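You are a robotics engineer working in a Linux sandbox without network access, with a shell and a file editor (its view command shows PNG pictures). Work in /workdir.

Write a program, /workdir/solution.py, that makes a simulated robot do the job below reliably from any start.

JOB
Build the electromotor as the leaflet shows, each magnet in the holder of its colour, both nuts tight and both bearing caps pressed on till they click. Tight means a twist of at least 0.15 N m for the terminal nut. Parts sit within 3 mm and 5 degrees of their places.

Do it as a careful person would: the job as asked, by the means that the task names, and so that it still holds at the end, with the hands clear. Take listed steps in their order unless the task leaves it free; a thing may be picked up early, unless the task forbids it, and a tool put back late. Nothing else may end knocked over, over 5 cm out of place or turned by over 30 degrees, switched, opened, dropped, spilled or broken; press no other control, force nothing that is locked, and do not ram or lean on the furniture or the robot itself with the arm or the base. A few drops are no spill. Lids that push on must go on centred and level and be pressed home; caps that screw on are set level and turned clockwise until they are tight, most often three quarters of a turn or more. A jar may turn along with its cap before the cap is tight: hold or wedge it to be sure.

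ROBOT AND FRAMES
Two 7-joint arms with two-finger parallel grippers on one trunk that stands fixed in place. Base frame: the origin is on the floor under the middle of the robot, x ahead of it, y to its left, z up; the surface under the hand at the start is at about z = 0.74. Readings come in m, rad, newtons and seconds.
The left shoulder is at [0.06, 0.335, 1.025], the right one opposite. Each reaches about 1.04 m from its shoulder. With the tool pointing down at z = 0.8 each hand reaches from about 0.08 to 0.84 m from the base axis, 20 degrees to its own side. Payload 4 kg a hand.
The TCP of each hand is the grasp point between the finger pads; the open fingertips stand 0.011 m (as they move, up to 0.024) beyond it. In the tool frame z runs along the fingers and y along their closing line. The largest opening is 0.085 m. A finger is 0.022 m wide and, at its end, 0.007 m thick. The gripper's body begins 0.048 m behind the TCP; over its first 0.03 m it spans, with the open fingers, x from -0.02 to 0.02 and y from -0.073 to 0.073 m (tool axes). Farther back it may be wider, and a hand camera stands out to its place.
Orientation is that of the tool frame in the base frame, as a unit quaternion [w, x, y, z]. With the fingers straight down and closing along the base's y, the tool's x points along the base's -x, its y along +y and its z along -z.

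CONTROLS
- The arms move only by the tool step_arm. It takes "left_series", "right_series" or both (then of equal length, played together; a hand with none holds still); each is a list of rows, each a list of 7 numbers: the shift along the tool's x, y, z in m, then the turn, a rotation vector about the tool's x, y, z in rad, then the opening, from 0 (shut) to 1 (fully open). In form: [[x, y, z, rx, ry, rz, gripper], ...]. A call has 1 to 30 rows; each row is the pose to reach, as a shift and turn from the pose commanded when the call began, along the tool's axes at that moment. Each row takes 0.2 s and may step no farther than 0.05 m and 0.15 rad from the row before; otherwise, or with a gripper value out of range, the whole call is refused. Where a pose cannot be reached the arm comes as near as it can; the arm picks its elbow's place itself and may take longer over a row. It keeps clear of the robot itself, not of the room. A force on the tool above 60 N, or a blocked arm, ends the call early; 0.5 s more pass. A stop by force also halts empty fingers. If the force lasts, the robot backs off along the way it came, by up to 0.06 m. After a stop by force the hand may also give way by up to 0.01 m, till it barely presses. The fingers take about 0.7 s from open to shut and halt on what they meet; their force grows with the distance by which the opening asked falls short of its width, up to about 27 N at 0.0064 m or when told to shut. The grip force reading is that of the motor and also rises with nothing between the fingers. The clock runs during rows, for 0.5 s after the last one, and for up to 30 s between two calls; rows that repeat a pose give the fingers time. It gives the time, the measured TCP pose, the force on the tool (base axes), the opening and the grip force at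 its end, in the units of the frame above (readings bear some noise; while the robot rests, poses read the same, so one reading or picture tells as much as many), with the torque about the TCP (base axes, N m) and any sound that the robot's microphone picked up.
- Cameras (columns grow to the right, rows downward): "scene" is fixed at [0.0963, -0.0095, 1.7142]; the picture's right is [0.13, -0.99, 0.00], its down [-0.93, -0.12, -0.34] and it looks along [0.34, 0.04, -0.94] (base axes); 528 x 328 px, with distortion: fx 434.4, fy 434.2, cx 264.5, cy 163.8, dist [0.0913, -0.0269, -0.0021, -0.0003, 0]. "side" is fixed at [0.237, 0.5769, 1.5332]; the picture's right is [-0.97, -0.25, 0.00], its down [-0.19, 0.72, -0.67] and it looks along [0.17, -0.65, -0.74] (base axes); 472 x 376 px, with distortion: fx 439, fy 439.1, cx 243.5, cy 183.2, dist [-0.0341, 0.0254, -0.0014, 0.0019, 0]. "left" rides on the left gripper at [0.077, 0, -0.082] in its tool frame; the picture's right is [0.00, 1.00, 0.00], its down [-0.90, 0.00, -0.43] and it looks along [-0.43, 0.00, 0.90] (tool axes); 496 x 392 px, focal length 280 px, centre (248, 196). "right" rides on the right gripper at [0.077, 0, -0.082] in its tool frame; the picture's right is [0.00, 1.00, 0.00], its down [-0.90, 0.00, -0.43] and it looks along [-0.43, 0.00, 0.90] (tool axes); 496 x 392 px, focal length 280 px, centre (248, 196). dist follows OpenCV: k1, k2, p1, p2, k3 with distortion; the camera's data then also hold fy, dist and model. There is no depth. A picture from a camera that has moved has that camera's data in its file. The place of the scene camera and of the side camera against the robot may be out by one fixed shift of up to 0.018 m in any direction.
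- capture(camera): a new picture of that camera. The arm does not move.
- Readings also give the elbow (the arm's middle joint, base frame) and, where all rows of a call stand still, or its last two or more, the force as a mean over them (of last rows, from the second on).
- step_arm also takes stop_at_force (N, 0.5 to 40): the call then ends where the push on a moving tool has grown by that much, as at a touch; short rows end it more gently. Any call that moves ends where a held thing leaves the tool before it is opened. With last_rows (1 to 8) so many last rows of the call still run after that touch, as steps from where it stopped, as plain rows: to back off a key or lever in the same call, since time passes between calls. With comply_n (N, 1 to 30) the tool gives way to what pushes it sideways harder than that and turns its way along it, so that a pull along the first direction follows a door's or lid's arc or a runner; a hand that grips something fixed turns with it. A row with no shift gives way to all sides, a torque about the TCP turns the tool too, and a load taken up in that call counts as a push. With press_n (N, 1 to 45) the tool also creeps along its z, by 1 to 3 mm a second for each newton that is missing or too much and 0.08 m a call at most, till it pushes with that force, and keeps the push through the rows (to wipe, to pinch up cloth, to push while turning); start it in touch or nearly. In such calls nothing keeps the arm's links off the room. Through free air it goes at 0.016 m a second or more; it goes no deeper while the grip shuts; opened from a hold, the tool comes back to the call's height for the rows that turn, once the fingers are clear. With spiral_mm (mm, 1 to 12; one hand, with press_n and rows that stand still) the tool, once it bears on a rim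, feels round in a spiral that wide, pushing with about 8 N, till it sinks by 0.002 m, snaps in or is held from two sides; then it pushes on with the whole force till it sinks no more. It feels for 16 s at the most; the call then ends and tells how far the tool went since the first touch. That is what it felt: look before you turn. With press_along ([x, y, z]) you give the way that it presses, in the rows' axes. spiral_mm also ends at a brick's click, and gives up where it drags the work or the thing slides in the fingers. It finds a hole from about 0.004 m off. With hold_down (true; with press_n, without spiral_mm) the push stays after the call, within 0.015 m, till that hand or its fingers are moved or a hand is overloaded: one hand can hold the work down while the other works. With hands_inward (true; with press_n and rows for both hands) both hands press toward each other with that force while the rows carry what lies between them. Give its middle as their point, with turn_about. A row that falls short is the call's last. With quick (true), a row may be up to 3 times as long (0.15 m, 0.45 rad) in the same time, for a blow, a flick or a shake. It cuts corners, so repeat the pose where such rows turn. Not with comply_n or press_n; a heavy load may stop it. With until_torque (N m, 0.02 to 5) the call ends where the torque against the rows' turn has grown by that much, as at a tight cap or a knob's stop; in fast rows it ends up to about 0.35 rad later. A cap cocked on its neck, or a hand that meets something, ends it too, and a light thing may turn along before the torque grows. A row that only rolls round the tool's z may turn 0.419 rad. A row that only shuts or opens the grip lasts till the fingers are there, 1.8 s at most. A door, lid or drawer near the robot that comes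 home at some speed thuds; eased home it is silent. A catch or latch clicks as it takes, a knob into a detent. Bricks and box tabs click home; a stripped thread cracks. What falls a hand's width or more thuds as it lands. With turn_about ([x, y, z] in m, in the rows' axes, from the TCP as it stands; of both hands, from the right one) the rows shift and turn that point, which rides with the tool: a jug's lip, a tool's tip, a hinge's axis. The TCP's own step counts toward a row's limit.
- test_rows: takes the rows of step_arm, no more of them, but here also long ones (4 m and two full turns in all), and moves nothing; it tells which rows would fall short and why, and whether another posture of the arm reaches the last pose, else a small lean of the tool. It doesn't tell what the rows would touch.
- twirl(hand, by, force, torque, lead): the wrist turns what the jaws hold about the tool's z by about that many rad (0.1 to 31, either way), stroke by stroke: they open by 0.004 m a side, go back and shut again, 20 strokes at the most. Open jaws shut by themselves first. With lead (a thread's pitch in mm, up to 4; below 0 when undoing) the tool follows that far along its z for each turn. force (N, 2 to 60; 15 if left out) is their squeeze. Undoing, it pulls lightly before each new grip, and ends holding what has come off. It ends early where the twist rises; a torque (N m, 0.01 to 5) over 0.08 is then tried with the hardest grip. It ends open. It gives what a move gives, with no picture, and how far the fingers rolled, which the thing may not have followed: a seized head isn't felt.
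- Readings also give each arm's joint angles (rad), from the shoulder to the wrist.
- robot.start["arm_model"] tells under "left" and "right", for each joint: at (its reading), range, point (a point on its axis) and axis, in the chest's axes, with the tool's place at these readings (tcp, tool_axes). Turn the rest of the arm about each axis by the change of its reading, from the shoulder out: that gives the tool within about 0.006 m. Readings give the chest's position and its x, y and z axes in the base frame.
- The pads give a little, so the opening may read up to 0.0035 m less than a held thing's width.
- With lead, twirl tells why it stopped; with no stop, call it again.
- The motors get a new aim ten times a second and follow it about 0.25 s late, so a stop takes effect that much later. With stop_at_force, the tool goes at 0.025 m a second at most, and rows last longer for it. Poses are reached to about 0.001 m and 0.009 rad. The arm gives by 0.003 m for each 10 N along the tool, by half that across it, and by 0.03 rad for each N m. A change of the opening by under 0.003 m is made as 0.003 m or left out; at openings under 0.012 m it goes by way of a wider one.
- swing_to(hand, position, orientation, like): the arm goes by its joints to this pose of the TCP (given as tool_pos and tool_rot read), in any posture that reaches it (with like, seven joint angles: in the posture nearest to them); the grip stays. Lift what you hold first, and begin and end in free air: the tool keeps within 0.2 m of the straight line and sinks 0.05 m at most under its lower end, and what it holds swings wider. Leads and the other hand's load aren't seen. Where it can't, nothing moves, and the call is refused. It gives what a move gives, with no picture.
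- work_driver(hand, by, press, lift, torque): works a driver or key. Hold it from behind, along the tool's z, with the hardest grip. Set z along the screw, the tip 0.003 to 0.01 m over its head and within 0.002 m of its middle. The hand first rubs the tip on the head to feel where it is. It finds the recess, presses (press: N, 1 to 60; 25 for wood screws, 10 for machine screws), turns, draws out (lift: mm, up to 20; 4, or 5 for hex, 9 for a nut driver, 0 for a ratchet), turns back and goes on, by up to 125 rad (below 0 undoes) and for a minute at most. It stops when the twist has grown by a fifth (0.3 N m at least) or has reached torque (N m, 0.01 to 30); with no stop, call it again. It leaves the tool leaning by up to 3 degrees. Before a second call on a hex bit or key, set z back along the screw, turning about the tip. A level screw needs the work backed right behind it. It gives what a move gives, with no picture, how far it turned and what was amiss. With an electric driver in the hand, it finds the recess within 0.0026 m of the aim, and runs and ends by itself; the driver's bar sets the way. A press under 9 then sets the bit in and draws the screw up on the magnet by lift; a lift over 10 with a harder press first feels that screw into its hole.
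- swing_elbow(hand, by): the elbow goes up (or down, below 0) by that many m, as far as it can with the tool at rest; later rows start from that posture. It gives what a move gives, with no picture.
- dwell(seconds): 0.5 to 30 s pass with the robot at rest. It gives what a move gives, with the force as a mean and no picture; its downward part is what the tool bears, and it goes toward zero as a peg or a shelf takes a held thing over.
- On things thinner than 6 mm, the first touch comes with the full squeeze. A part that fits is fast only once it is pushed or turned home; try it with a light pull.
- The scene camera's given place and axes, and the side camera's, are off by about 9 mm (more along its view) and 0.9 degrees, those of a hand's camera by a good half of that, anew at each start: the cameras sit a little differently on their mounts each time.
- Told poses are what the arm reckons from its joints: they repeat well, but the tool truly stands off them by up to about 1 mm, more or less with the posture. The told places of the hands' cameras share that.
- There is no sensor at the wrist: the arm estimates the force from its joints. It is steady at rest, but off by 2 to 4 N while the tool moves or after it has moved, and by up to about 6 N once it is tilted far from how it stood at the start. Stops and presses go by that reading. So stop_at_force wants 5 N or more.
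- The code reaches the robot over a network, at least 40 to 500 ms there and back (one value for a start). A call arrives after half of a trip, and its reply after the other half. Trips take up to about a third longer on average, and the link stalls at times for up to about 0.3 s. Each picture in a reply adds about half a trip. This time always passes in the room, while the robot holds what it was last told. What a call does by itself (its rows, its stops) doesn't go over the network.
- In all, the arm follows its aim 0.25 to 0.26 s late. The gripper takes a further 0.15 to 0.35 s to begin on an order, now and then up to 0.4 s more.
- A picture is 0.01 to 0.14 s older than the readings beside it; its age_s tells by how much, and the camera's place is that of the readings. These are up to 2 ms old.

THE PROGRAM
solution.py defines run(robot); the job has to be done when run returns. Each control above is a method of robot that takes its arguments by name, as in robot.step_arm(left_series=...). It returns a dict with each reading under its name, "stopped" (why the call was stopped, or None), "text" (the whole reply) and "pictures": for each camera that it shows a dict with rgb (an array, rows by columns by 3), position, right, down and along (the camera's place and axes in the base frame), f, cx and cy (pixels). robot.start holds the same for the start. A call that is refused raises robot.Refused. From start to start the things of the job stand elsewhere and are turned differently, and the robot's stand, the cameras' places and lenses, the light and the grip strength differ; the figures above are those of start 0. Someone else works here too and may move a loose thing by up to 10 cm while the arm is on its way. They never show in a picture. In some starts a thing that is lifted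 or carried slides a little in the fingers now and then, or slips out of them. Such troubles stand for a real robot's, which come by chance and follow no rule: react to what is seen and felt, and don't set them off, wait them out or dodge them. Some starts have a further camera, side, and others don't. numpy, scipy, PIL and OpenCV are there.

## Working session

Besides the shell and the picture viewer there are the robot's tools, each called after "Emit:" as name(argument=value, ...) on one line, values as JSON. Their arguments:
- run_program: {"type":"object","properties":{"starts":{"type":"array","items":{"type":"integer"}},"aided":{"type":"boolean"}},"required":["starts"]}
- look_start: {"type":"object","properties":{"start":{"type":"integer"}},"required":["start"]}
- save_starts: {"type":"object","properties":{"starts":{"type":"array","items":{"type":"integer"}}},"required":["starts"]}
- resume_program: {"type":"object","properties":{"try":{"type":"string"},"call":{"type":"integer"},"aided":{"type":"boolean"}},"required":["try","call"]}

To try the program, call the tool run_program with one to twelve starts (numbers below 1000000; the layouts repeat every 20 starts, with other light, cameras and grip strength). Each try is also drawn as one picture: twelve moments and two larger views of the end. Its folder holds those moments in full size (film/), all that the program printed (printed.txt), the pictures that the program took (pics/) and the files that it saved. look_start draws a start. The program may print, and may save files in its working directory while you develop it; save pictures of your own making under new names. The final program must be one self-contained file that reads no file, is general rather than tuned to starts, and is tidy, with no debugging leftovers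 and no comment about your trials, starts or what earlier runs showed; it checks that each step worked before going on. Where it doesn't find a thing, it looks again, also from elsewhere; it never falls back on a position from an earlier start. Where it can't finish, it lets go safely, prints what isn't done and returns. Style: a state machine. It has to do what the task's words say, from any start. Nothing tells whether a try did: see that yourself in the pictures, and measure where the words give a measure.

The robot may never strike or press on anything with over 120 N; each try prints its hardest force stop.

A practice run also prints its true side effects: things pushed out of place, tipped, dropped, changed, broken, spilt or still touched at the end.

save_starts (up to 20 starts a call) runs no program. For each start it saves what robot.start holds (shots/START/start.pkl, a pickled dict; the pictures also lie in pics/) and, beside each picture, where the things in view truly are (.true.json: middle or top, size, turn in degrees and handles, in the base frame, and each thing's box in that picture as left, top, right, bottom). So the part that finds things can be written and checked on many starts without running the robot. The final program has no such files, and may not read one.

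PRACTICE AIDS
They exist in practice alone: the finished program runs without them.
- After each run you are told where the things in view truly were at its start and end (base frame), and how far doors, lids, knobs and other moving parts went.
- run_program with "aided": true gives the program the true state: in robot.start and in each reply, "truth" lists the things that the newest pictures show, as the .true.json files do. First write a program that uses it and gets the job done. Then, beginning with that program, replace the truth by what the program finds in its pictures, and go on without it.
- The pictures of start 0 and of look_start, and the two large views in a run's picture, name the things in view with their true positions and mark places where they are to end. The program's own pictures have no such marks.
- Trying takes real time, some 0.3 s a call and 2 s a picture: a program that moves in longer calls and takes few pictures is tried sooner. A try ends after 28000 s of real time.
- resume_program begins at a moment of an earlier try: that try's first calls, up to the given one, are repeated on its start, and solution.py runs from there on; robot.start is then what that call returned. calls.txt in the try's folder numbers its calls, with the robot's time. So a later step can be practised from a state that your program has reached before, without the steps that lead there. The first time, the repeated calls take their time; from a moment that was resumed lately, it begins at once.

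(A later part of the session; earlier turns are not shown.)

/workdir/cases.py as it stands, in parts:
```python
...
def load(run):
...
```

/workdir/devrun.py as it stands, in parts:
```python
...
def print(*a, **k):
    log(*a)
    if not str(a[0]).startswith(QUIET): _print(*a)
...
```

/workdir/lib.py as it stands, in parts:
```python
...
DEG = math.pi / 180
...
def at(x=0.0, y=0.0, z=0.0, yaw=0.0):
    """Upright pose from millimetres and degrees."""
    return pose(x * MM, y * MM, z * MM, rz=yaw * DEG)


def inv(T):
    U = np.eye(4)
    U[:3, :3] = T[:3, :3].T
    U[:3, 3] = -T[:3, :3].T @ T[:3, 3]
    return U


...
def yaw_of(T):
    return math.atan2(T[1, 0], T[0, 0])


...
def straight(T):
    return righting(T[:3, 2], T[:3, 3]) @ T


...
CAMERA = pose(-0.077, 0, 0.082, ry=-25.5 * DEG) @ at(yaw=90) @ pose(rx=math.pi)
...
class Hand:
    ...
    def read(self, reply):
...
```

```bash
cd /workdir && ls && ls -d runs/* tries/* 2>/dev/null | tail -20; cat t39.py; cat x4.py; cat devrun.py | head -120
```

```text
__pycache__
an.py
an2.py
ba0.py
build.sh
c1.py
cases.py
colours.pkl
crop.py
dev.py
devlog.py
devrun.py
drops.py
dump.py
e1.py
e2.py
e3.py
e4.py
e5.py
e6.py
e7.py
e8.py
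e_common.py
ed.py
g1.pkl
g1.py
g2.py
g3.py
g4.py
g5.py
g6.py
g7.py
g8.py
lg.sh
lib.before_tidy.bak
lib.py
lib0.py
mkres.py
mont.py
mount0.pkl
mounts.pkl
p1_core.py
p1_core.v2.bak
p2_kit.py
p2_kit.v2.bak
p3_hand.py
p3_hand.v2.bak
p3_hand.v7.bak
p4_see.py
p4_see.v2.bak
p4_turn.py
p5_job.py
p5_job.v1.bak
p5_job.v2.bak
p5_job.v3.bak
p5_job.v4.bak
p5_job.v5.bak
p5_job.v6.bak
p5_job.v7.bak
p5_job.v8.bak
pics
pv.py
runs
shots
solution.clean028.bak
solution.clean036.bak
solution.py
start0
sv.py
sv2.py
t1.py
t10.py
t11.py
t12.py
t13.py
t14.py
t15.py
t16.py
t17.py
t18.py
t19.py
t2.py
t20.py
t21.py
t22.py
t23.py
t24.py
t25.py
t26.py
t27.py
t28.py
t29.py
t3.py
t30.py
t31.py
t32.py
t33.py
t34.py
t35.py
t36.py
t37.py
t38.py
t39.py
t4.py
t40.py
t5.py
t6.py
t7.py
t8.py
t9.py
v
x1.py
x2.py
x3.py
x4.py
x9.py
z.py
runs/041_start447
runs/041_start468
runs/041_start489
runs/041_start510
runs/041_start531
runs/042_start447
runs/043_start447
runs/044_start447
runs/045_start123455
runs/045_start552
runs/045_start573
runs/045_start594
runs/045_start615
runs/045_start636
runs/045_start654331
runs/045_start657
runs/045_start678
runs/045_start699
runs/045_start70001
runs/045_start999998
# planner on saved 'plan' / 'set_down' states:  t39.py RUNPREFIX [call]
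import sys,glob,pickle,os,time,numpy as np
src=open('lib.py').read()+open('devrun.py').read().replace("open('log.txt', 'w')","open('/dev/null','w')")
exec(src)
for d in sorted(glob.glob(f'runs/{sys.argv[1]}*')):
    ST=pickle.load(open(d+'/states.pkl','rb')); TR=pickle.load(open(d+'/track.pkl','rb'))
    st=pickle.load(open(f"shots/{int(d.split('start')[1])%20}/start.pkl",'rb'))
    class R:
        start=st; n=0; t=0; Refused=KeyError
        def test_rows(s,**k): s.n+=1; return {'text':''}
    calls=[int(l.split()[2]) for l in open(d+'/log.txt') if l.startswith('plan call')]
    for n in calls:
        if len(sys.argv)>2 and n!=int(sys.argv[2]): continue
        JOB=j=Job(R()); restore(j,ST[n][1]); r=[t for t in TR if t[0]<=n][-1][3]
        for h in j.hands: h.read({**r,'text':''})
        t=time.time(); how='hold' if j.part.upright and j.plan_hold() else 'roomy' if j.plan_pinch(*ROOMY) else 'tight' if j.plan_pinch(*TIGHT) else 'NONE'
        out=f"{d[5:]} {n} {j.kind.name} {(carry(inv(j.base),j.part.middle)/MM).round()} t{tilt_of(j.part.place)/DEG:.0f} {how}"
        if how in('roomy','tight'):
            T=j.part.place@j.hold; w=ways_down(j.kind,j.hold,j.width)[0][1]
            j.held=inv(j.hold); j.loose.remove(j.part); j.blocked=[]; pl=j.free_place()
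            out+=f" w{j.width} lean {T[:2,2]} closed {room_for(T,j.width-4,j.others(),5):.1f} up {w[2,2]:.0f} -> up {pl[:3,2].round(1)} lean {(pl@j.hold)[:2,2]}"+(' FALLBACK' if pl is j.part.place else '')
        _print(out,f'{time.time()-t:.0f}s')

# injected drops
LIMIT = 2400; QUIET = ('placed', ' ', 'trouble', 'slid', 'DROP'); RNG = None; DROPPED = set(); CHANCE = 0.5; ONLY = None; SEED = 0
def truth_of(job):
    word = {'red magnet': 'red mag', 'blue magnet': 'blue mag'}.get(job.kind.name, job.kind.name)
    return [((carry(inv(job.base), np.array(t['centre'])) / MM).round().astype(int).tolist(), t.get('tilt')) for t in job.robot.last.get('truth') or [] if word in t['name']]
def hook(job, name):
    global RNG
    if RNG is None: RNG = np.random.default_rng(SEED + int(abs(job.robot.start['pictures']['scene']['position'][0]) * 1e6 + job.robot.start['pictures']['scene']['rgb'].sum()) % 100000)
    if name != 'align' or len(job.todo) in DROPPED or job.held is None: return None
    DROPPED.add(len(job.todo))
    if RNG.random() > CHANCE or ONLY and job.kind not in ONLY: return None
    hand = job.hand
    a = job.raised(hand.pose); c = at(z=job.kind.lead + 10) @ job.base @ job.seat @ inv(job.held); b = job.raised(c)
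    u = RNG.random(); f = RNG.uniform(0.15, 1)
    def mix(p, q): 
        T = pose(rz=f * hand.turn_to(q)) @ p; T[:3, 3] = p[:3, 3] + f * (q[:3, 3] - p[:3, 3]); return T
    if u < 0.4: where = 'lift'; hand.travel(mix(hand.pose, a))
    elif u < 0.85: where = 'transit'; hand.travel(a); hand.travel(mix(a, b))
    else: where = 'seat'; hand.travel(a); hand.travel(b); hand.travel(mix(b, c))
    print('DROP', job.kind.name, where, round(f, 2), (carry(inv(job.base), carry(hand.pose @ job.held, job.kind.shape.middle)) / MM).round())
    kick = pose(rx=RNG.uniform(-.06, .06), ry=RNG.uniform(-.12, .12))
    hand.play([kick] * 3, [job.width + 12] * 3)
    hand.shift(z=25); hand.grip(0)
    raise Trouble('injected drop')
HOOK = hook
_look2 = Hand.look
def look(self):
    p = _look2(self)
    if JOB.base is not None and JOB.todo and JOB.tries and JOB.held is None: log('     truth', truth_of(JOB))
    return p
Hand.look = look

# ======== dev only
import pickle, sys, time, traceback
np.set_printoptions(precision=2, suppress=True, linewidth=200)
U = np.array([1e3, 1e3, 1e3, 57.3, 57.3, 57.3])
SHOTS = []; STATES = {}; TRACK = []; LOG = open('log.txt', 'w'); _print = print
def log(*a): _print(*a, file=LOG, flush=True)
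def print(*a, **k):
    log(*a)
    if not str(a[0]).startswith(QUIET): _print(*a)
T0 = time.time(); LIMIT = 1200; QUIET = ('placed', ' ')
class Guard(BaseException): pass
class Spy:
    def __init__(s, robot):
        s._r = robot; s.start = robot.start; s.Refused = robot.Refused; s.n = 0; s.last = robot.start; s.t = robot.start.get('t', 0)
    def __getattr__(s, name):
        f = getattr(s._r, name)
        def call(**kw):
            if time.time() - T0 > LIMIT or s.n > LIMIT: raise Guard()
            r = f(**kw); s.n += 1
            if name == 'test_rows':
                log(f'   [{s.n} test]', r['text'][:110]); return r
            s.last = r; s.t = r.get('t', s.t)
            if 'left_elbow' in r: TRACK.append((s.n, name, kw, {k: v for k, v in r.items() if k.startswith(('left_', 'right_'))}))
            extra = [l for l in r['text'].split('\n') if not l.startswith(('t:', 'left_', 'right_', 'chest', 'left joints', 'right joints'))]
            extra = [l for l in extra if not l.startswith('stops so far')]
            if name != 'capture' and (extra or r.get('stopped')):
                log(f'   [{s.n} {name} t={s.t}]', ' | '.join(extra)[:300])
            return r
        return call
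_read = Hand.read
def read(self, reply):
    self.reply = reply; self.force = np.array(reply[self.side + '_force']); return _read(self, reply)
Hand.read = read
_look = Hand.look
def look(self):
    p = _look(self); r = self.reply
    SHOTS.append(dict(n=self.robot.n, side=self.side, data=self.robot.last['pictures'][self.side], reply={k: v for k, v in r.items() if k not in ('pictures', 'truth', 'arm_model')}, mount=self.mount, truth=self.robot.last.get('truth'), job=snapshot()))
    log(f'   [{self.robot.n} shot {len(SHOTS)-1}]')
    return p
Hand.look = look
_refine = refine
def refine(pictures, shape, place, spread, others=(), reaches=(4, 3, 2, 1.5), slide=0, axes=None):
    out = _refine(pictures, shape, place, spread, others, reaches, slide, axes)
    who = sys._getframe(1).f_code.co_name
    if who == 'sits': print('placed', JOB.kind.name if JOB.todo else 'end', unpack(inv(place) @ out[0]) * U, round(out[1], 2))
    elif who not in ('match_blob', 'find_base', 'follow', '<listcomp>', 'find', 'solve'):
        log(f'     refine {who} {"base" if shape is BASE else "part"} moved', unpack(inv(place) @ out[0]) * U, round(out[1], 2))
    return out
_find = Imprint.find
def find(self, picture, held, others):
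    out = _find(self, picture, held, others)
    log('     in hand', (carry(out[0], self.middle) - carry(held, self.middle)) * 1e3, unpack(out[0] @ inv(held))[3:] / DEG, round(out[1], 2))
    return out
Imprint.find = find
_press = Hand.press
def press(self, force, rows=8, **o):
    r = _press(self, force, rows, **o)
    if JOB.held is not None and JOB.seat is not None: log(f'     press {force} {o}', unpack(inv(JOB.base @ JOB.seat) @ self.pose @ JOB.held) * U, 'F', self.force, 'open', self.opening)
    return r
Hand.press = press
_note = Job.note_parts
def note_parts(self, picture):
    seen = _note(self, picture)
    log('     seen', '; '.join(f'{p.kind.name[-6:]} t{tilt_of(p.place)/DEG:.0f} {(carry(inv(self.base), p.middle)*1e3).round().astype(int).tolist()} {yaw_of(p.place)/DEG:.0f} s{p.score:.2f}' for p in seen))
    return seen
Job.note_parts = note_parts
_fih = Job.find_in_hand
def find_in_hand(self, picture):
    old = self.held; ok = _fih(self, picture)
    if self.held is not old: print('slid', (unpack(self.held @ inv(old)) * U).round(1))
    return ok
Job.find_in_hand = find_in_hand
_solve = solve
def solve(pictures, kind, spot, base, known, seat):
    p = _solve(pictures, kind, spot, base, known, seat)
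    log('     solved', (carry(inv(base), p.middle) / MM).round(), 'from', (carry(inv(base), spot) / MM).round(), f'tilt {tilt_of(p.place)/DEG:.0f} s{p.score:.2f}')
    return p
_pinch = Job.plan_pinch
def plan_pinch(self, *a):
    t = time.time(); ok = _pinch(self, *a)
    if ok:
        T = self.part.place @ self.hold; w = ways_down(self.kind, self.hold, self.width)[0][1]
        log(f'     pinch {a[0]} width {self.width} tilt {tilt_of(T)/DEG:.0f} cam {T[2,0]:.2f} side {T[2,1]:.2f} put up {w[2,2]:.0f} tilt {tilt_of(w @ self.hold)/DEG:.0f} {time.time()-t:.1f}s')
    return ok
Job.plan_pinch = plan_pinch
def enc(v):
    if isinstance(v, Kind): return ('K', KINDS.index(v))
    if isinstance(v, Shape): return ('S', [k.stand for k in KINDS].index(v))
    if isinstance(v, Part): return ('P', id(v), KINDS.index(v.kind), v.place, v.score)
    if isinstance(v, Hand): return ('H', v.side)
    if isinstance(v, list): return ('L', [enc(x) for x in v])
    if isinstance(v, tuple): return ('T', [enc(x) for x in v])
    if isinstance(v, Picture): return ('V', None)
    if isinstance(v, Imprint): return ('I', vars(v))
    return ('V', v)
def dec(e, job, memo):
    k = e[0]
    if k == 'K': return KINDS[e[1]]
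    if k == 'S': return KINDS[e[1]].stand
    if k == 'P': return memo.setdefault(e[1], Part(KINDS[e[2]], *e[3:]))
    if k == 'I':
        o = Imprint.__new__(Imprint); vars(o).update(e[1]); return o
    if k == 'H': return job.hands[e[1] == 'right']
    if k == 'L': return [dec(x, job, memo) for x in e[1]]
    if k == 'T': return tuple(dec(x, job, memo) for x in e[1])
    return e[1]
def snapshot():
    return dict(job={k: enc(v) for k, v in vars(JOB).items() if k not in ('robot', 'hands', 'pictures', 'sounds', 'chance') and not callable(v)},
                hands=[dict(wall=h.wall, mount=h.mount, asked=h.asked, offsets=list(h.offsets)) for h in JOB.hands])
def restore(job, snap):
    memo = {}
    for k, e in snap['job'].items(): setattr(job, k, dec(e, job, memo))
    for h, d in zip(job.hands, snap['hands']): vars(h).update(d)
def traced(name):
    f = getattr(Job, name)
    def state(self):
        STATES[self.robot.n] = (name, snapshot())
        h = self.hand
        log(f'{name} call {self.robot.n} t={self.robot.t} {self.todo[0][0].name if self.todo else ""} {h.side}',
```

```bash
cd /workdir; cat build.sh ed.py pv.py drops.py; df -h . | tail -1
```

```text
cat p1_core.py p2_kit.py p3_hand.py p4_*.py p5_*.py 2>/dev/null > lib.py
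cat lib.py "$@" > solution.py
def sub(f,a,b):
    s=open(f).read(); assert s.count(a)==1,(f,a,s.count(a)); open(f,'w').write(s.replace(a,b))
def between(f,a,b,new):
    s=open(f).read(); i=s.index(a); j=s.index(b,i); open(f,'w').write(s[:i]+new+s[j:])
P1,P2,P3,P4,P5='p1_core.py','p2_kit.py','p3_hand.py','p4_see.py','p5_job.py'
# python3 pv.py RUN ncols pic[:x0,y0,x1,y1] ...  -> v/a.png
import sys,cv2,numpy as np
ims=[]
for a in sys.argv[3:]:
    f=a.split(':'); im=cv2.imread(f'runs/{sys.argv[1]}/pics/{f[0]}.png')
    if len(f)>1: x0,y0,x1,y1=eval(f[1]); im=im[y0:y1,x0:x1]
    sc=min(400/im.shape[1],316/im.shape[0]); im=cv2.resize(im,None,fx=sc,fy=sc,interpolation=cv2.INTER_CUBIC)[:316,:400]
    o=np.zeros((316,400,3),np.uint8); o[:im.shape[0],:im.shape[1]]=im; cv2.putText(o,f[0],(4,16),0,0.55,(255,255,255),2); ims.append(o)
n=int(sys.argv[2])
while len(ims)%n: ims.append(0*ims[0])
cv2.imwrite('v/a.png',np.vstack([np.hstack(ims[i:i+n]) for i in range(0,len(ims),n)]))
# python3 drops.py RUN... : picture before each drop -> v/a.png
import sys,glob,cv2,numpy as np,os
ims=[]
for run in sys.argv[1:]:
    C=[l.split() for l in open(f'runs/{run}/calls.txt')]; k=[c[3] for c in C]; t=np.array([float(c[1]) for c in C]); dt=np.diff(t,prepend=0)
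    pics=[p for p in sorted(glob.glob(f'runs/{run}/pics/*.png')) if not os.path.basename(p).startswith('000')]
    caps=[i for i in range(len(C)) if k[i]=='capture']
    I=[cv2.imread(p) for p in pics]
    def dark(im): return im[260:390].max(2)<70
    for side in 'left','right':
        own=[j for j,p in enumerate(pics) if side in p]; full=dark(I[own[0]])&dark(I[own[1]])&dark(I[own[2]])&dark(I[own[5]])
        isopen={j:(dark(I[j])&full).sum()/full.sum()>.93 for j in own}
        for a,b,c in zip(own,own[1:],own[2:]):
            if isopen[c] and not isopen[b] and not isopen[a] and caps[b]-caps[a]==2 and caps[c]-caps[b]>3:
                im=cv2.resize(I[b][100:340,100:396],(200,162)); cv2.putText(im,f'{run[-3:]} {os.path.basename(pics[b])[:5]} '+' '.join(f'{x:.1f}' for x in dt[caps[b]+1:caps[b]+4]),(2,14),0,0.42,(255,255,255),1); ims.append(im)
print(len(ims))
while len(ims)%6: ims.append(0*ims[0])
cv2.imwrite('v/a.png',np.vstack([np.hstack(ims[i:i+6]) for i in range(0,len(ims),6)]))
/dev/vda        252G   12G   70G  15% /
```

```bash
cd /workdir && sed -n 120,200p devrun.py; cat mkres.py; cat runs/045_start615/printed.txt | tail -30; ls runs/045_start615 runs/045_start615/pics | tail -70 | tr '\n' ' '; tail -n 230 runs/045_start615/calls.txt | awk '{printf "%s:%s:%s ", $1,$2,substr($4,1,7)}'
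```

```text
        log(f'{name} call {self.robot.n} t={self.robot.t} {self.todo[0][0].name if self.todo else ""} {h.side}',
            '' if self.base is None else (unpack(inv(self.base) @ h.pose) * U).round(1), f'open {h.opening:.1f} wrist {h.joints[6]/DEG:.0f}')
        if HOOK: 
            other = HOOK(self, name)
            if other: return other
        return f(self)
    state.__name__ = name
    setattr(Job, name, state)
for _n in 'locate calibrate choose search approach grasp align insert screw tighten click release recover inspect finish examine plan set_down'.split():
    if hasattr(Job, _n): traced(_n)
HOOK = None; RESUME = None
def run(robot):
    global JOB
    t0 = time.time()
    try:
        JOB = Job(Spy(robot))
        if RESUME:
            name, snap = pickle.loads(RESUME); restore(JOB, snap); JOB.locate = getattr(JOB, name)
        JOB.run()
    except (Exception, Guard): print(traceback.format_exc())
    _print('robot time', JOB.robot.t, 'real', round(time.time() - t0), 'calls', JOB.robot.n)
    if TRACK and JOB.base is not None: _print('elbows', (np.array([max(t[3]['left_elbow'][1] for t in TRACK), min(t[3]['right_elbow'][1] for t in TRACK)]) - JOB.base[1, 3]).round(2))
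    pickle.dump(TRACK, open('track.pkl', 'wb'))
    pickle.dump(SHOTS, open('shots.pkl', 'wb')); pickle.dump(STATES, open('states.pkl', 'wb'))

_loosen = Hand.loosen
def loosen(self):
    q = self.joints; _loosen(self); print('loosened', self.side, q, '->', self.joints, self.reply['text'][-0:].split('\n')[-1][:100])
Hand.loosen = loosen
# python3 mkres.py run call [extra.py]: solution.py that resumes the job's state at that call
import sys,pickle,os
S=pickle.load(open(f'runs/{sys.argv[1]}/states.pkl','rb')); name,snap=S[int(sys.argv[2])]
extra=' '.join(sys.argv[3:])
os.system(f'sh build.sh devrun.py {extra}')
open('solution.py','a').write(f'\nRESUME = {pickle.dumps((name,snap))!r}\n'); print('resumes in',name)
trouble: the left arm was stopped: stopped in row 4 (left hand): the held thing left the tool; the commanded pose is now the measured one
388_left.json 388_left.png 390_left.json 390_left.png 396_left.json 396_left.png 398_left.json 398_left.png 401_left.json 401_left.png 406_left.json 406_left.png 412_left.json 412_left.png 415_left.json 415_left.png 418_left.json 418_left.png 423_left.json 423_left.png 425_left.json 425_left.png 428_left.json 428_left.png 434_left.json 434_left.png 441_left.json 441_left.png 444_left.json 444_left.png 446_left.json 446_left.png 451_left.json 451_left.png 453_left.json 453_left.png 456_left.json 456_left.png 462_left.json 462_left.png 468_left.json 468_left.png 471_left.json 471_left.png 473_left.json 473_left.png 476_left.json 476_left.png 478_left.json 478_left.png 483_left.json 483_left.png 489_left.json 489_left.png 492_left.json 492_left.png 495_left.json 495_left.png 497_left.json 497_left.png 501_left.json 501_left.png 506_left.json 506_left.png 508_left.json 508_left.png 511_left.json 511_left.png 513_left.json 513_left.png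 232:594.3:capture 233:599.0:step_ar 234:601.2:step_ar 235:601.5:capture 236:603.4:step_ar 237:607.5:step_ar 238:607.8:capture 239:609.6:step_ar 240:609.8:capture 241:611.6:step_ar 242:616.2:step_ar 243:618.1:step_ar 244:619.5:step_ar 245:619.7:capture 246:622.9:step_ar 247:625.2:step_ar 248:627.6:step_ar 249:629.9:step_ar 250:631.7:step_ar 251:633.1:step_ar 252:634.4:step_ar 253:634.7:capture 254:638.3:step_ar 255:638.6:capture 256:640.3:step_ar 257:643.7:step_ar 258:644.0:capture 259:645.3:step_ar 260:647.2:step_ar 261:647.5:capture 262:649.0:step_ar 263:650.2:step_ar 264:651.8:step_ar 265:652.0:capture 266:656.4:step_ar 267:656.6:capture 268:661.3:step_ar 269:664.6:step_ar 270:664.9:capture 271:669.0:step_ar 272:669.3:capture 273:674.9:test_ro 274:676.9:step_ar 275:680.8:step_ar 276:681.1:capture 277:683.0:step_ar 278:683.2:capture 279:685.0:step_ar 280:685.2:capture 281:687.0:test_ro 282:688.3:step_ar 283:691.2:step_ar 284:695.3:step_ar 285:695.6:capture 286:698.5:step_ar 287:700.5:step_ar 288:702.1:step_ar 289:704.1:step_ar 290:704.3:capture 291:709.0:step_ar 292:712.4:step_ar 293:712.6:capture 294:716.7:step_ar 295:717.0:capture 296:723.9:test_ro 297:725.0:step_ar 298:728.9:step_ar 299:729.2:capture 300:731.6:step_ar 301:731.9:capture 302:733.6:step_ar 303:733.9:capture 304:735.9:test_ro 305:737.3:step_ar 306:741.2:step_ar 307:741.5:capture 308:744.7:step_ar 309:746.2:step_ar 310:747.8:step_ar 311:751.6:step_ar 312:751.8:capture 313:756.6:step_ar 314:760.0:step_ar 315:760.2:capture 316:764.4:step_ar 317:764.6:capture 318:771.0:test_ro 319:772.6:step_ar 320:776.5:step_ar 321:776.8:capture 322:778.6:step_ar 323:778.8:capture 324:780.6:step_ar 325:780.8:capture 326:782.8:test_ro 327:784.0:step_ar 328:787.9:step_ar 329:788.2:capture 330:791.2:step_ar 331:792.5:step_ar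 332:794.1:step_ar 333:798.1:step_ar 334:798.3:capture 335:803.0:step_ar 336:806.4:step_ar 337:806.7:capture 338:810.8:step_ar 339:811.0:capture 340:817.0:test_ro 341:818.2:step_ar 342:819.5:step_ar 343:823.4:step_ar 344:823.7:capture 345:826.0:step_ar 346:826.2:capture 347:828.1:step_ar 348:829.5:step_ar 349:829.7:capture 350:831.8:test_ro 351:833.3:step_ar 352:834.7:step_ar 353:838.8:step_ar 354:839.0:capture 355:842.1:step_ar 356:843.6:step_ar 357:845.2:step_ar 358:846.5:step_ar 359:850.3:step_ar 360:850.6:capture 361:855.2:step_ar 362:858.6:step_ar 363:858.9:capture 364:862.9:step_ar 365:863.2:capture 366:868.8:test_ro 367:872.4:step_ar 368:874.5:step_ar 369:879.1:step_ar 370:879.4:capture 371:881.2:step_ar 372:881.5:capture 373:883.4:step_ar 374:885.4:step_ar 375:885.6:capture 376:887.7:test_ro 377:892.3:step_ar 378:893.6:step_ar 379:896.1:step_ar 380:900.6:step_ar 381:900.9:capture 382:903.8:step_ar 383:905.2:step_ar 384:906.8:step_ar 385:908.8:step_ar 386:911.3:step_ar 387:911.5:capture 388:916.2:step_ar 389:919.6:step_ar 390:919.8:capture 391:923.9:step_ar 392:924.2:capture 393:931.0:test_ro 394:933.5:step_ar 395:935.9:step_ar 396:940.9:step_ar 397:941.1:capture 398:943.3:step_ar 399:943.6:capture 400:945.6:step_ar 401:947.9:step_ar 402:948.2:capture 403:949.8:test_ro 404:951.6:step_ar 405:954.0:step_ar 406:958.4:step_ar 407:958.7:capture 408:961.3:step_ar 409:962.9:step_ar 410:964.5:step_ar 411:966.7:step_ar 412:968.9:step_ar 413:969.1:capture 414:973.8:step_ar 415:977.1:step_ar 416:977.4:capture 417:981.4:step_ar 418:981.7:capture 419:987.9:step_ar 420:990.8:step_ar 421:991.1:capture 422:992.9:step_ar 423:993.2:capture 424:995.0:step_ar 425:999.6:step_ar 426:1003.1:step_ar 427:1005.4:step_ar 428:1005.7:capture 429:1009.1:step_ar 430:1011.4:step_ar 431:1013.4:step_ar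 432:1014.8:step_ar 433:1015.0:capture 434:1019.8:step_ar 435:1021.9:step_ar 436:1022.2:capture 437:1023.8:step_ar 438:1027.2:step_ar 439:1027.4:capture 440:1029.4:step_ar 441:1029.6:capture 442:1031.3:step_ar 443:1033.5:step_ar 444:1035.8:step_ar 445:1036.0:capture 446:1039.9:step_ar 447:1042.3:step_ar 448:1044.3:step_ar 449:1045.7:step_ar 450:1045.9:capture 451:1049.3:step_ar 452:1049.6:capture 453:1054.2:step_ar 454:1057.6:step_ar 455:1057.9:capture 456:1061.9:step_ar 457:1062.2:capture 458:1064.2:step_ar 459:1065.3:step_ar 460:1066.5:step_ar 461:1069.4:step_ar 
```

```bash
cd /workdir && sh build.sh devrun.py && wc -l solution.py
```

```text
1998 solution.py
```

Emit:
run_program(starts=[615], aided=true)

```text
start 615: the program ran to its end; ended at 875 s after 372 calls; force stops 0; side effects: none; picture: runs/046_start615/film.png
truly, at the start (base frame, m): bearing post middle [0.34, 0.37, 0.789], turned -90.0 degrees; bearing post middle [0.34, 0.305, 0.789], turned -90.0 degrees; wound armature middle [0.51, -0.073, 0.787], turned 0.0 degrees; red magnet block middle [0.49, 0.375, 0.785], turned -90.0 degrees; blue magnet block middle [0.49, 0.3, 0.785], turned -90.0 degrees; brush holder middle [0.394, -0.015, 0.79], turned -90.0 degrees; brush holder middle [0.394, -0.07, 0.79], turned -90.0 degrees; bearing cap middle [0.41, 0.37, 0.772], turned -90.0 degrees; bearing cap middle [0.41, 0.305, 0.772], turned -90.0 degrees; terminal nut middle [0.33, -0.13, 0.772], turned -90.0 degrees; terminal nut middle [0.395, -0.13, 0.772], turned -90.0 degrees; electromotor leaflet middle [0.743, 0.059, 0.873], turned -106.0 degrees; motor base middle [0.42, 0.135, 0.786], turned -90.0 degrees; electromotor board middle [0.425, 0.125, 0.765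], turned -90.0 degrees
truly, at the end (base frame, m): bearing post middle [0.421, 0.19, 0.805], turned -90.0 degrees; bearing post middle [0.42, 0.077, 0.805], turned -90.0 degrees; wound armature middle [0.421, 0.137, 0.819], turned 0.0 degrees; red magnet block middle [0.394, 0.145, 0.815], turned -90.0 degrees; blue magnet block middle [0.446, 0.145, 0.815], turned -90.0 degrees; brush holder middle [0.39, 0.097, 0.806], turned -92.0 degrees; brush holder middle [0.45, 0.097, 0.806], turned 90.0 degrees; bearing cap middle [0.421, 0.19, 0.832], turned 90.0 degrees; bearing cap middle [0.42, 0.077, 0.832], turned -90.0 degrees; terminal nut middle [0.464, 0.097, 0.8], turned 167.0 degrees; terminal nut middle [0.376, 0.097, 0.8], turned -103.0 degrees; motor base middle [0.42, 0.135, 0.786], turned -90.0 degrees; electromotor board middle [0.425, 0.125, 0.765], turned -90.0 degrees; electromotor leaflet middle [0.743, 0.059, 0.873], turned -106.0 degrees
slid [-0.4  0.  -1.3 -0.2 -0.2 -0.3]
slid [ 0.4  0.1 -1.5 -0.1  0.4  0.1]
slid [-0.3  0.  -3.9 -0.1 -0.1  0.1]
trouble: the left arm was stopped: stopped in row 4 (left hand): the held thing left the tool; the commanded pose is now the measured one
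trouble: the left arm was stopped: stopped in row 4 (left hand): the held thing left the tool; the commanded pose is now the measured one
slid [ 0.1  0.  -2.1 -0.1  1.7  0. ]
slid [ 1.7  0.1 -0.7 -0.2  3.2 -0.3]
slid [-1.8  0.2 -2.1 -0.3  2.  -0.4]
robot time 875.1 real 624 calls 372
elbows [ 0.41 -0.43]
```

```bash
cd /workdir && grep -n -E "magnet|pinch|solved|test\]|trouble" runs/046_start615/log.txt | grep -v -E "^[0-9]+: +seen" | tail -70 | cut -c1-220
```

```text
222:choose call 244 t=612.5 red magnet left [  0.2  53.8 132.3   0.2  -0.1  90. ] open 36.0 wrist 36
223:approach call 244 t=612.5 red magnet left [  0.2  53.8 132.3   0.2  -0.1  90. ] open 36.0 wrist 36
226:grasp call 246 t=616.3 red magnet left [ 61.9 241.5 111.8   0.2   0.2 179.3] open 46.1 wrist -11
232:align call 252 t=624.9 red magnet left [  63.2  240.8   48.3   -0.2    0.2 -179.6] open 30.0 wrist -17
240:insert call 258 t=634.4 red magnet left [-32.6  10.4 103.3   0.1   0.3 179.6] open 30.0 wrist -48
243:release call 260 t=640.9 red magnet left [ -31.6    9.5   82.4   -0.2    0.1 -179.9] open 30.0 wrist -51
246:placed red magnet [-0.81  0.25  0.64  0.72  2.32  0.01] 0.93
247:choose call 263 t=644.3 blue magnet left [ -32.4    9.3  123.8   -0.2    0.1 -179.9] open 37.2 wrist -48
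248:approach call 263 t=644.3 blue magnet left [ -32.4    9.3  123.8   -0.2    0.1 -179.9] open 37.2 wrist -48
251:grasp call 265 t=647.2 blue magnet left [  75.2  165.7  112.1   -0.5    0.  -175.9] open 46.1 wrist -26
257:align call 270 t=654.6 blue magnet left [  74.3  165.3   47.1   -0.1   -0.  -179.4] open 30.0 wrist -27
259:trouble: the left arm was stopped: stopped in row 4 (left hand): the held thing left the tool; the commanded pose is now the measured one
260:recover call 271 t=656.5 blue magnet left [  74.1  166.3  134.4   -0.    -0.1 -179.3] open 0.0 wrist -22
261:choose call 272 t=657.7 blue magnet left [  74.1  166.3  134.4   -0.    -0.1 -179.3] open 0.0 wrist -22
262:search call 272 t=657.7 blue magnet left [  74.1  166.3  134.4   -0.    -0.1 -179.3] open 0.0 wrist -22
265:choose call 274 t=659.3 blue magnet left [  25.   165.9  200.1    0.1    0.2 -180. ] open 84.7 wrist -17
266:examine call 274 t=659.3 blue magnet left [  25.   165.9  200.1    0.1    0.2 -180. ] open 84.7 wrist -17
271:     solved [ 31. 146.   6.] from [ 31. 146.   5.] tilt 90 s0.78
272:plan call 281 t=676.2 blue magnet left [ 29.2 146.5 103.1   0.2   0.1 172.5] open 84.7 wrist -24
273:   [282 test] every row is in reach
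274:     pinch 9.0 width 30.0 tilt 0 cam -0.00 side 0.00 put up 0 tilt 0 4.7s
275:grasp call 282 t=676.2 blue magnet left [ 29.2 146.5 103.1   0.2   0.1 172.5] open 84.7 wrist -24
281:set_down call 287 t=690.7 blue magnet left [ 30.8 146.8  27.4  -0.1   0.  165.2] open 30.0 wrist -25
283:trouble: the left arm was stopped: stopped in row 4 (left hand): the held thing left the tool; the commanded pose is now the measured one
284:recover call 288 t=692.6 blue magnet left [ 30.4 145.9 113.4  -0.3   0.  165.3] open 0.0 wrist -18
285:choose call 289 t=693.8 blue magnet left [ 30.6 145.8 113.3  -0.2   0.  165.3] open 0.0 wrist -18
286:search call 289 t=693.8 blue magnet left [ 30.6 145.8 113.3  -0.2   0.  165.3] open 0.0 wrist -18
289:choose call 291 t=695.4 blue magnet left [ 24.7 146.4 200.5   0.    0.2 179.9] open 85.2 wrist -23
290:examine call 291 t=695.4 blue magnet left [ 24.7 146.4 200.5   0.    0.2 179.9] open 85.2 wrist -23
295:     solved [ 32. 148.   6.] from [ 32. 148.   5.] tilt 90 s0.79
296:plan call 298 t=712.5 blue magnet left [ 31.5 148.3 102.8  -0.1  -0.1 173. ] open 85.2 wrist -28
297:   [299 test] every row is in reach
298:     pinch 9.0 width 30.0 tilt 0 cam -0.00 side 0.00 put up 0 tilt 0 4.8s
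299:grasp call 299 t=712.5 blue magnet left [ 31.5 148.3 102.8  -0.1  -0.1 173. ] open 85.2 wrist -28
305:set_down call 304 t=727.1 blue magnet left [ 32.5 147.2  27.3  -0.2  -0.1 163.5] open 30.0 wrist -28
308:   [307 test] every row is in reach
313:choose call 312 t=743.8 blue magnet left [-69.4 221.   30.2  -1.6  -1.5 -90.2] open 37.9 wrist -99
314:examine call 312 t=743.8 blue magnet left [-69.4 221.   30.2  -1.6  -1.5 -90.2] open 37.9 wrist -99
319:     solved [-69. 220.   5.] from [-70. 220.   5.] tilt 90 s0.87
320:plan call 320 t=759.8 blue magnet left [ -70.2  219.9  103.1   -0.2    0.1 -175.6] open 84.7 wrist -23
321:   [321 test] every row is in reach
322:     pinch 9.0 width 30.0 tilt 50 cam -0.77 side 0.00 put up 1 tilt 40 4.1s
323:grasp call 321 t=759.8 blue magnet left [ -70.2  219.9  103.1   -0.2    0.1 -175.6] open 84.7 wrist -23
329:set_down call 327 t=778.4 blue magnet left [-69.5 198.1  23.4  39.2  38.9 -83.4] open 30.0 wrist -165
333:   [331 test] every row is in reach
337:choose call 338 t=803.0 blue magnet left [-69.4 229.3  43.4  36.  -34.9  86.3] open 37.9 wrist 9
338:examine call 338 t=803.0 blue magnet left [-69.4 229.3  43.4  36.  -34.9  86.3] open 37.9 wrist 9
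343:     solved [-69. 251.  20.] from [-70. 251.  20.] tilt 0 s0.88
344:plan call 347 t=821.2 blue magnet left [ -70.6  250.1  117.4   -0.     0.1 -169.7] open 85.2 wrist -3
345:grasp call 347 t=821.2 blue magnet left [ -70.6  250.1  117.4   -0.     0.1 -169.7] open 85.2 wrist -3
351:align call 352 t=833.7 blue magnet left [-69.2 244.8  46.3  -0.3   0.1  91.5] open 30.0 wrist 73
355:insert call 356 t=841.4 blue magnet left [  32.    10.7   98.6    0.3   -0.1 -179.8] open 30.0 wrist -34
358:release call 358 t=848.0 blue magnet left [  32.2    9.7   76.5    0.3   -0.1 -179.8] open 30.0 wrist -35
361:placed blue magnet [-0.84  0.22  1.27  0.63  2.4  -0.31] 0.76
```

```bash
cd /workdir && ls runs/045_start615/pics/*.png | sed 's/.*\///; s/.png//' | tail -75 | tr '\n' ' '; python3 - <<'E'
import glob,json,numpy as np,os
exec(open('/workdir/lib.py').read())
base=at(420,135,765,-90)
np.set_printoptions(precision=2,suppress=True)
for f in sorted(glob.glob('/workdir/runs/045_start615/pics/*.json'))[-62:]:
    d=json.load(open(f))
    T=np.eye(4); T[:3,:3]=np.c_[d['right'],d['down'],d['along']]; T[:3,3]=d['position']
    H=inv(base)@T@inv(CAMERA)
    print(os.path.basename(f)[:-5],(H[:3,3]*1e3).round(),'z',H[:3,2],'yaw',round(yaw_of(straight(H))/DEG))
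E
```

```text
246_right 248_right 252_right 257_right 261_left 264_left 266_left 270_left 278_left 281_left 284_left 286_left 291_left 300_left 302_left 305_left 308_left 312_left 314_left 318_left 320_left 324_left 326_left 328_left 333_left 339_left 342_left 344_left 348_left 350_left 352_left 357_left 362_left 365_left 367_left 372_left 374_left 376_left 380_left 385_left 388_left 390_left 396_left 398_left 401_left 406_left 412_left 415_left 418_left 423_left 425_left 428_left 434_left 441_left 444_left 446_left 451_left 453_left 456_left 462_left 468_left 471_left 473_left 476_left 478_left 483_left 489_left 492_left 495_left 497_left 501_left 506_left 508_left 511_left 513_left 300_left [-57.  -1. 131.] z [-0.    0.01  1.  ] yaw -180
302_left [-242.   64.  112.] z [-0.  0.  1.] yaw -92
305_left [-241.   62.   46.] z [-0.  0.  1.] yaw -90
308_left [-242.   64.   47.] z [-0. -0.  1.] yaw -90
312_left [-242.   25.  199.] z [ 0.   -0.01  1.  ] yaw -91
314_left [-219.   99.  101.] z [-0.  0.  1.] yaw 157
318_left [-219.   99.  102.] z [ 0.   -0.01  1.  ] yaw 27
320_left [-219.  100.  101.] z [0. 0. 1.] yaw -88
324_left [-218.  105.   26.] z [-0.04 -0.17  0.99] yaw -103
326_left [-217.  105.   26.] z [-0.04 -0.17  0.99] yaw -103
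328_left [-218.  105.  115.] z [-0.04 -0.17  0.98] yaw -103
333_left [-155.   -6.   37.] z [-0.17  0.    0.99] yaw 179
339_left [-162.   -6.  108.] z [-0. -0.  1.] yaw 149
342_left [-162.   -6.  101.] z [-0.  0.  1.] yaw 19
344_left [-161.   -7.  102.] z [ 0. -0.  1.] yaw -96
348_left [-161.   -7.   25.] z [0. 0. 1.] yaw -90
350_left [-161.   -7.   25.] z [0. 0. 1.] yaw -90
352_left [-161.   -7.  110.] z [0. 0. 1.] yaw -90
357_left [-191.   -6.   37.] z [0. 0. 1.] yaw -88
362_left [-191.   -6.  107.] z [0. 0. 1.] yaw 24
365_left [-191.   -6.  101.] z [-0. -0.  1.] yaw 153
367_left [-192.   -7.  101.] z [-0.    0.01  1.  ] yaw -92
372_left [-191.   -6.   24.] z [ 0. -0.  1.] yaw -88
374_left [-191.   -6.   25.] z [ 0. -0.  1.] yaw -88
376_left [-191.   -5.  109.] z [ 0. -0.  1.] yaw -88
380_left [-191.   -7.   36.] z [ 0.   -0.01  1.  ] yaw -91
385_left [-191.   -7.  106.] z [0. 0. 1.] yaw 23
388_left [-192.   -7.  101.] z [-0.    0.01  1.  ] yaw 153
390_left [-191.   -7.  102.] z [0. 0. 1.] yaw -92
396_left [-192.   -3.   26.] z [0.01 0.18 0.98] yaw -91
398_left [-192.   -3.   26.] z [0.01 0.18 0.98] yaw -91
401_left [-192.   -2.  116.] z [-0. -0.  1.] yaw -91
406_left [-252.  -68.   37.] z [0.01 0.18 0.98] yaw -91
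412_left [-252.  -71.  106.] z [0.   0.01 1.  ] yaw 165
415_left [-252.  -70.  100.] z [0. 0. 1.] yaw 34
418_left [-252.  -70.  102.] z [ 0. -0.  1.] yaw -80
423_left [-236.  -71.   24.] z [ 0.64 -0.01  0.77] yaw 180
425_left [-236.  -71.   24.] z [ 0.64 -0.01  0.77] yaw 180
428_left [-236.  -70.  134.] z [0.   0.01 1.  ] yaw 179
434_left [-175.  -16.   46.] z [ 0.66 -0.38  0.64] yaw -30
441_left [-191.   -6.  115.] z [0.   0.01 1.  ] yaw 23
444_left [-192.   -5.  116.] z [-0.    0.01  1.  ] yaw 153
446_left [-192.   -7.  116.] z [-0. -0.  1.] yaw -92
451_left [-220.   12.   23.] z [-0.66  0.39  0.64] yaw -30
453_left [-220.   12.   23.] z [-0.66  0.39  0.64] yaw -30
456_left [-220.   12.  140.] z [ 0. -0.  1.] yaw -30
462_left [-146.  -79.   52.] z [ 0.56 -0.32  0.77] yaw -30
468_left [-162.  -71.  115.] z [0.01 0.   1.  ] yaw 17
471_left [-162.  -70.  117.] z [ 0. -0.  1.] yaw 147
473_left [-162.  -71.  116.] z [-0. -0.  1.] yaw -98
476_left [-167.  -68.   46.] z [-0.  0.  1.] yaw -30
478_left [-167.  -67.   46.] z [-0.  0.  1.] yaw -30
483_left [-11. -33.  98.] z [ 0. -0.  1.] yaw 89
489_left [-12. -33. 118.] z [-0.01 -0.01  1.  ] yaw 89
492_left [-168.   75.  111.] z [-0.  0.  1.] yaw -90
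495_left [-166.   74.   46.] z [ 0.   -0.01  1.  ] yaw -90
497_left [-166.   74.   46.] z [ 0. -0.  1.] yaw -90
501_left [-11.  31.  98.] z [ 0. -0.  1.] yaw -90
506_left [-12.  30. 117.] z [ 0. -0.  1.] yaw -91
508_left [ -1.  -0. 168.] z [-0. -0.  1.] yaw -4
511_left [ -1.  -2. 168.] z [ 0. -0.  1.] yaw 126
513_left [ -2.  -1. 168.] z [-0.    0.01  1.  ] yaw -119
```

```bash
cd /workdir && python3 pv.py 045_start615 4 320_left 324_left 333_left 344_left 348_left 367_left 372_left 390_left 396_left 418_left 423_left 446_left
```

```text
(no output)
```

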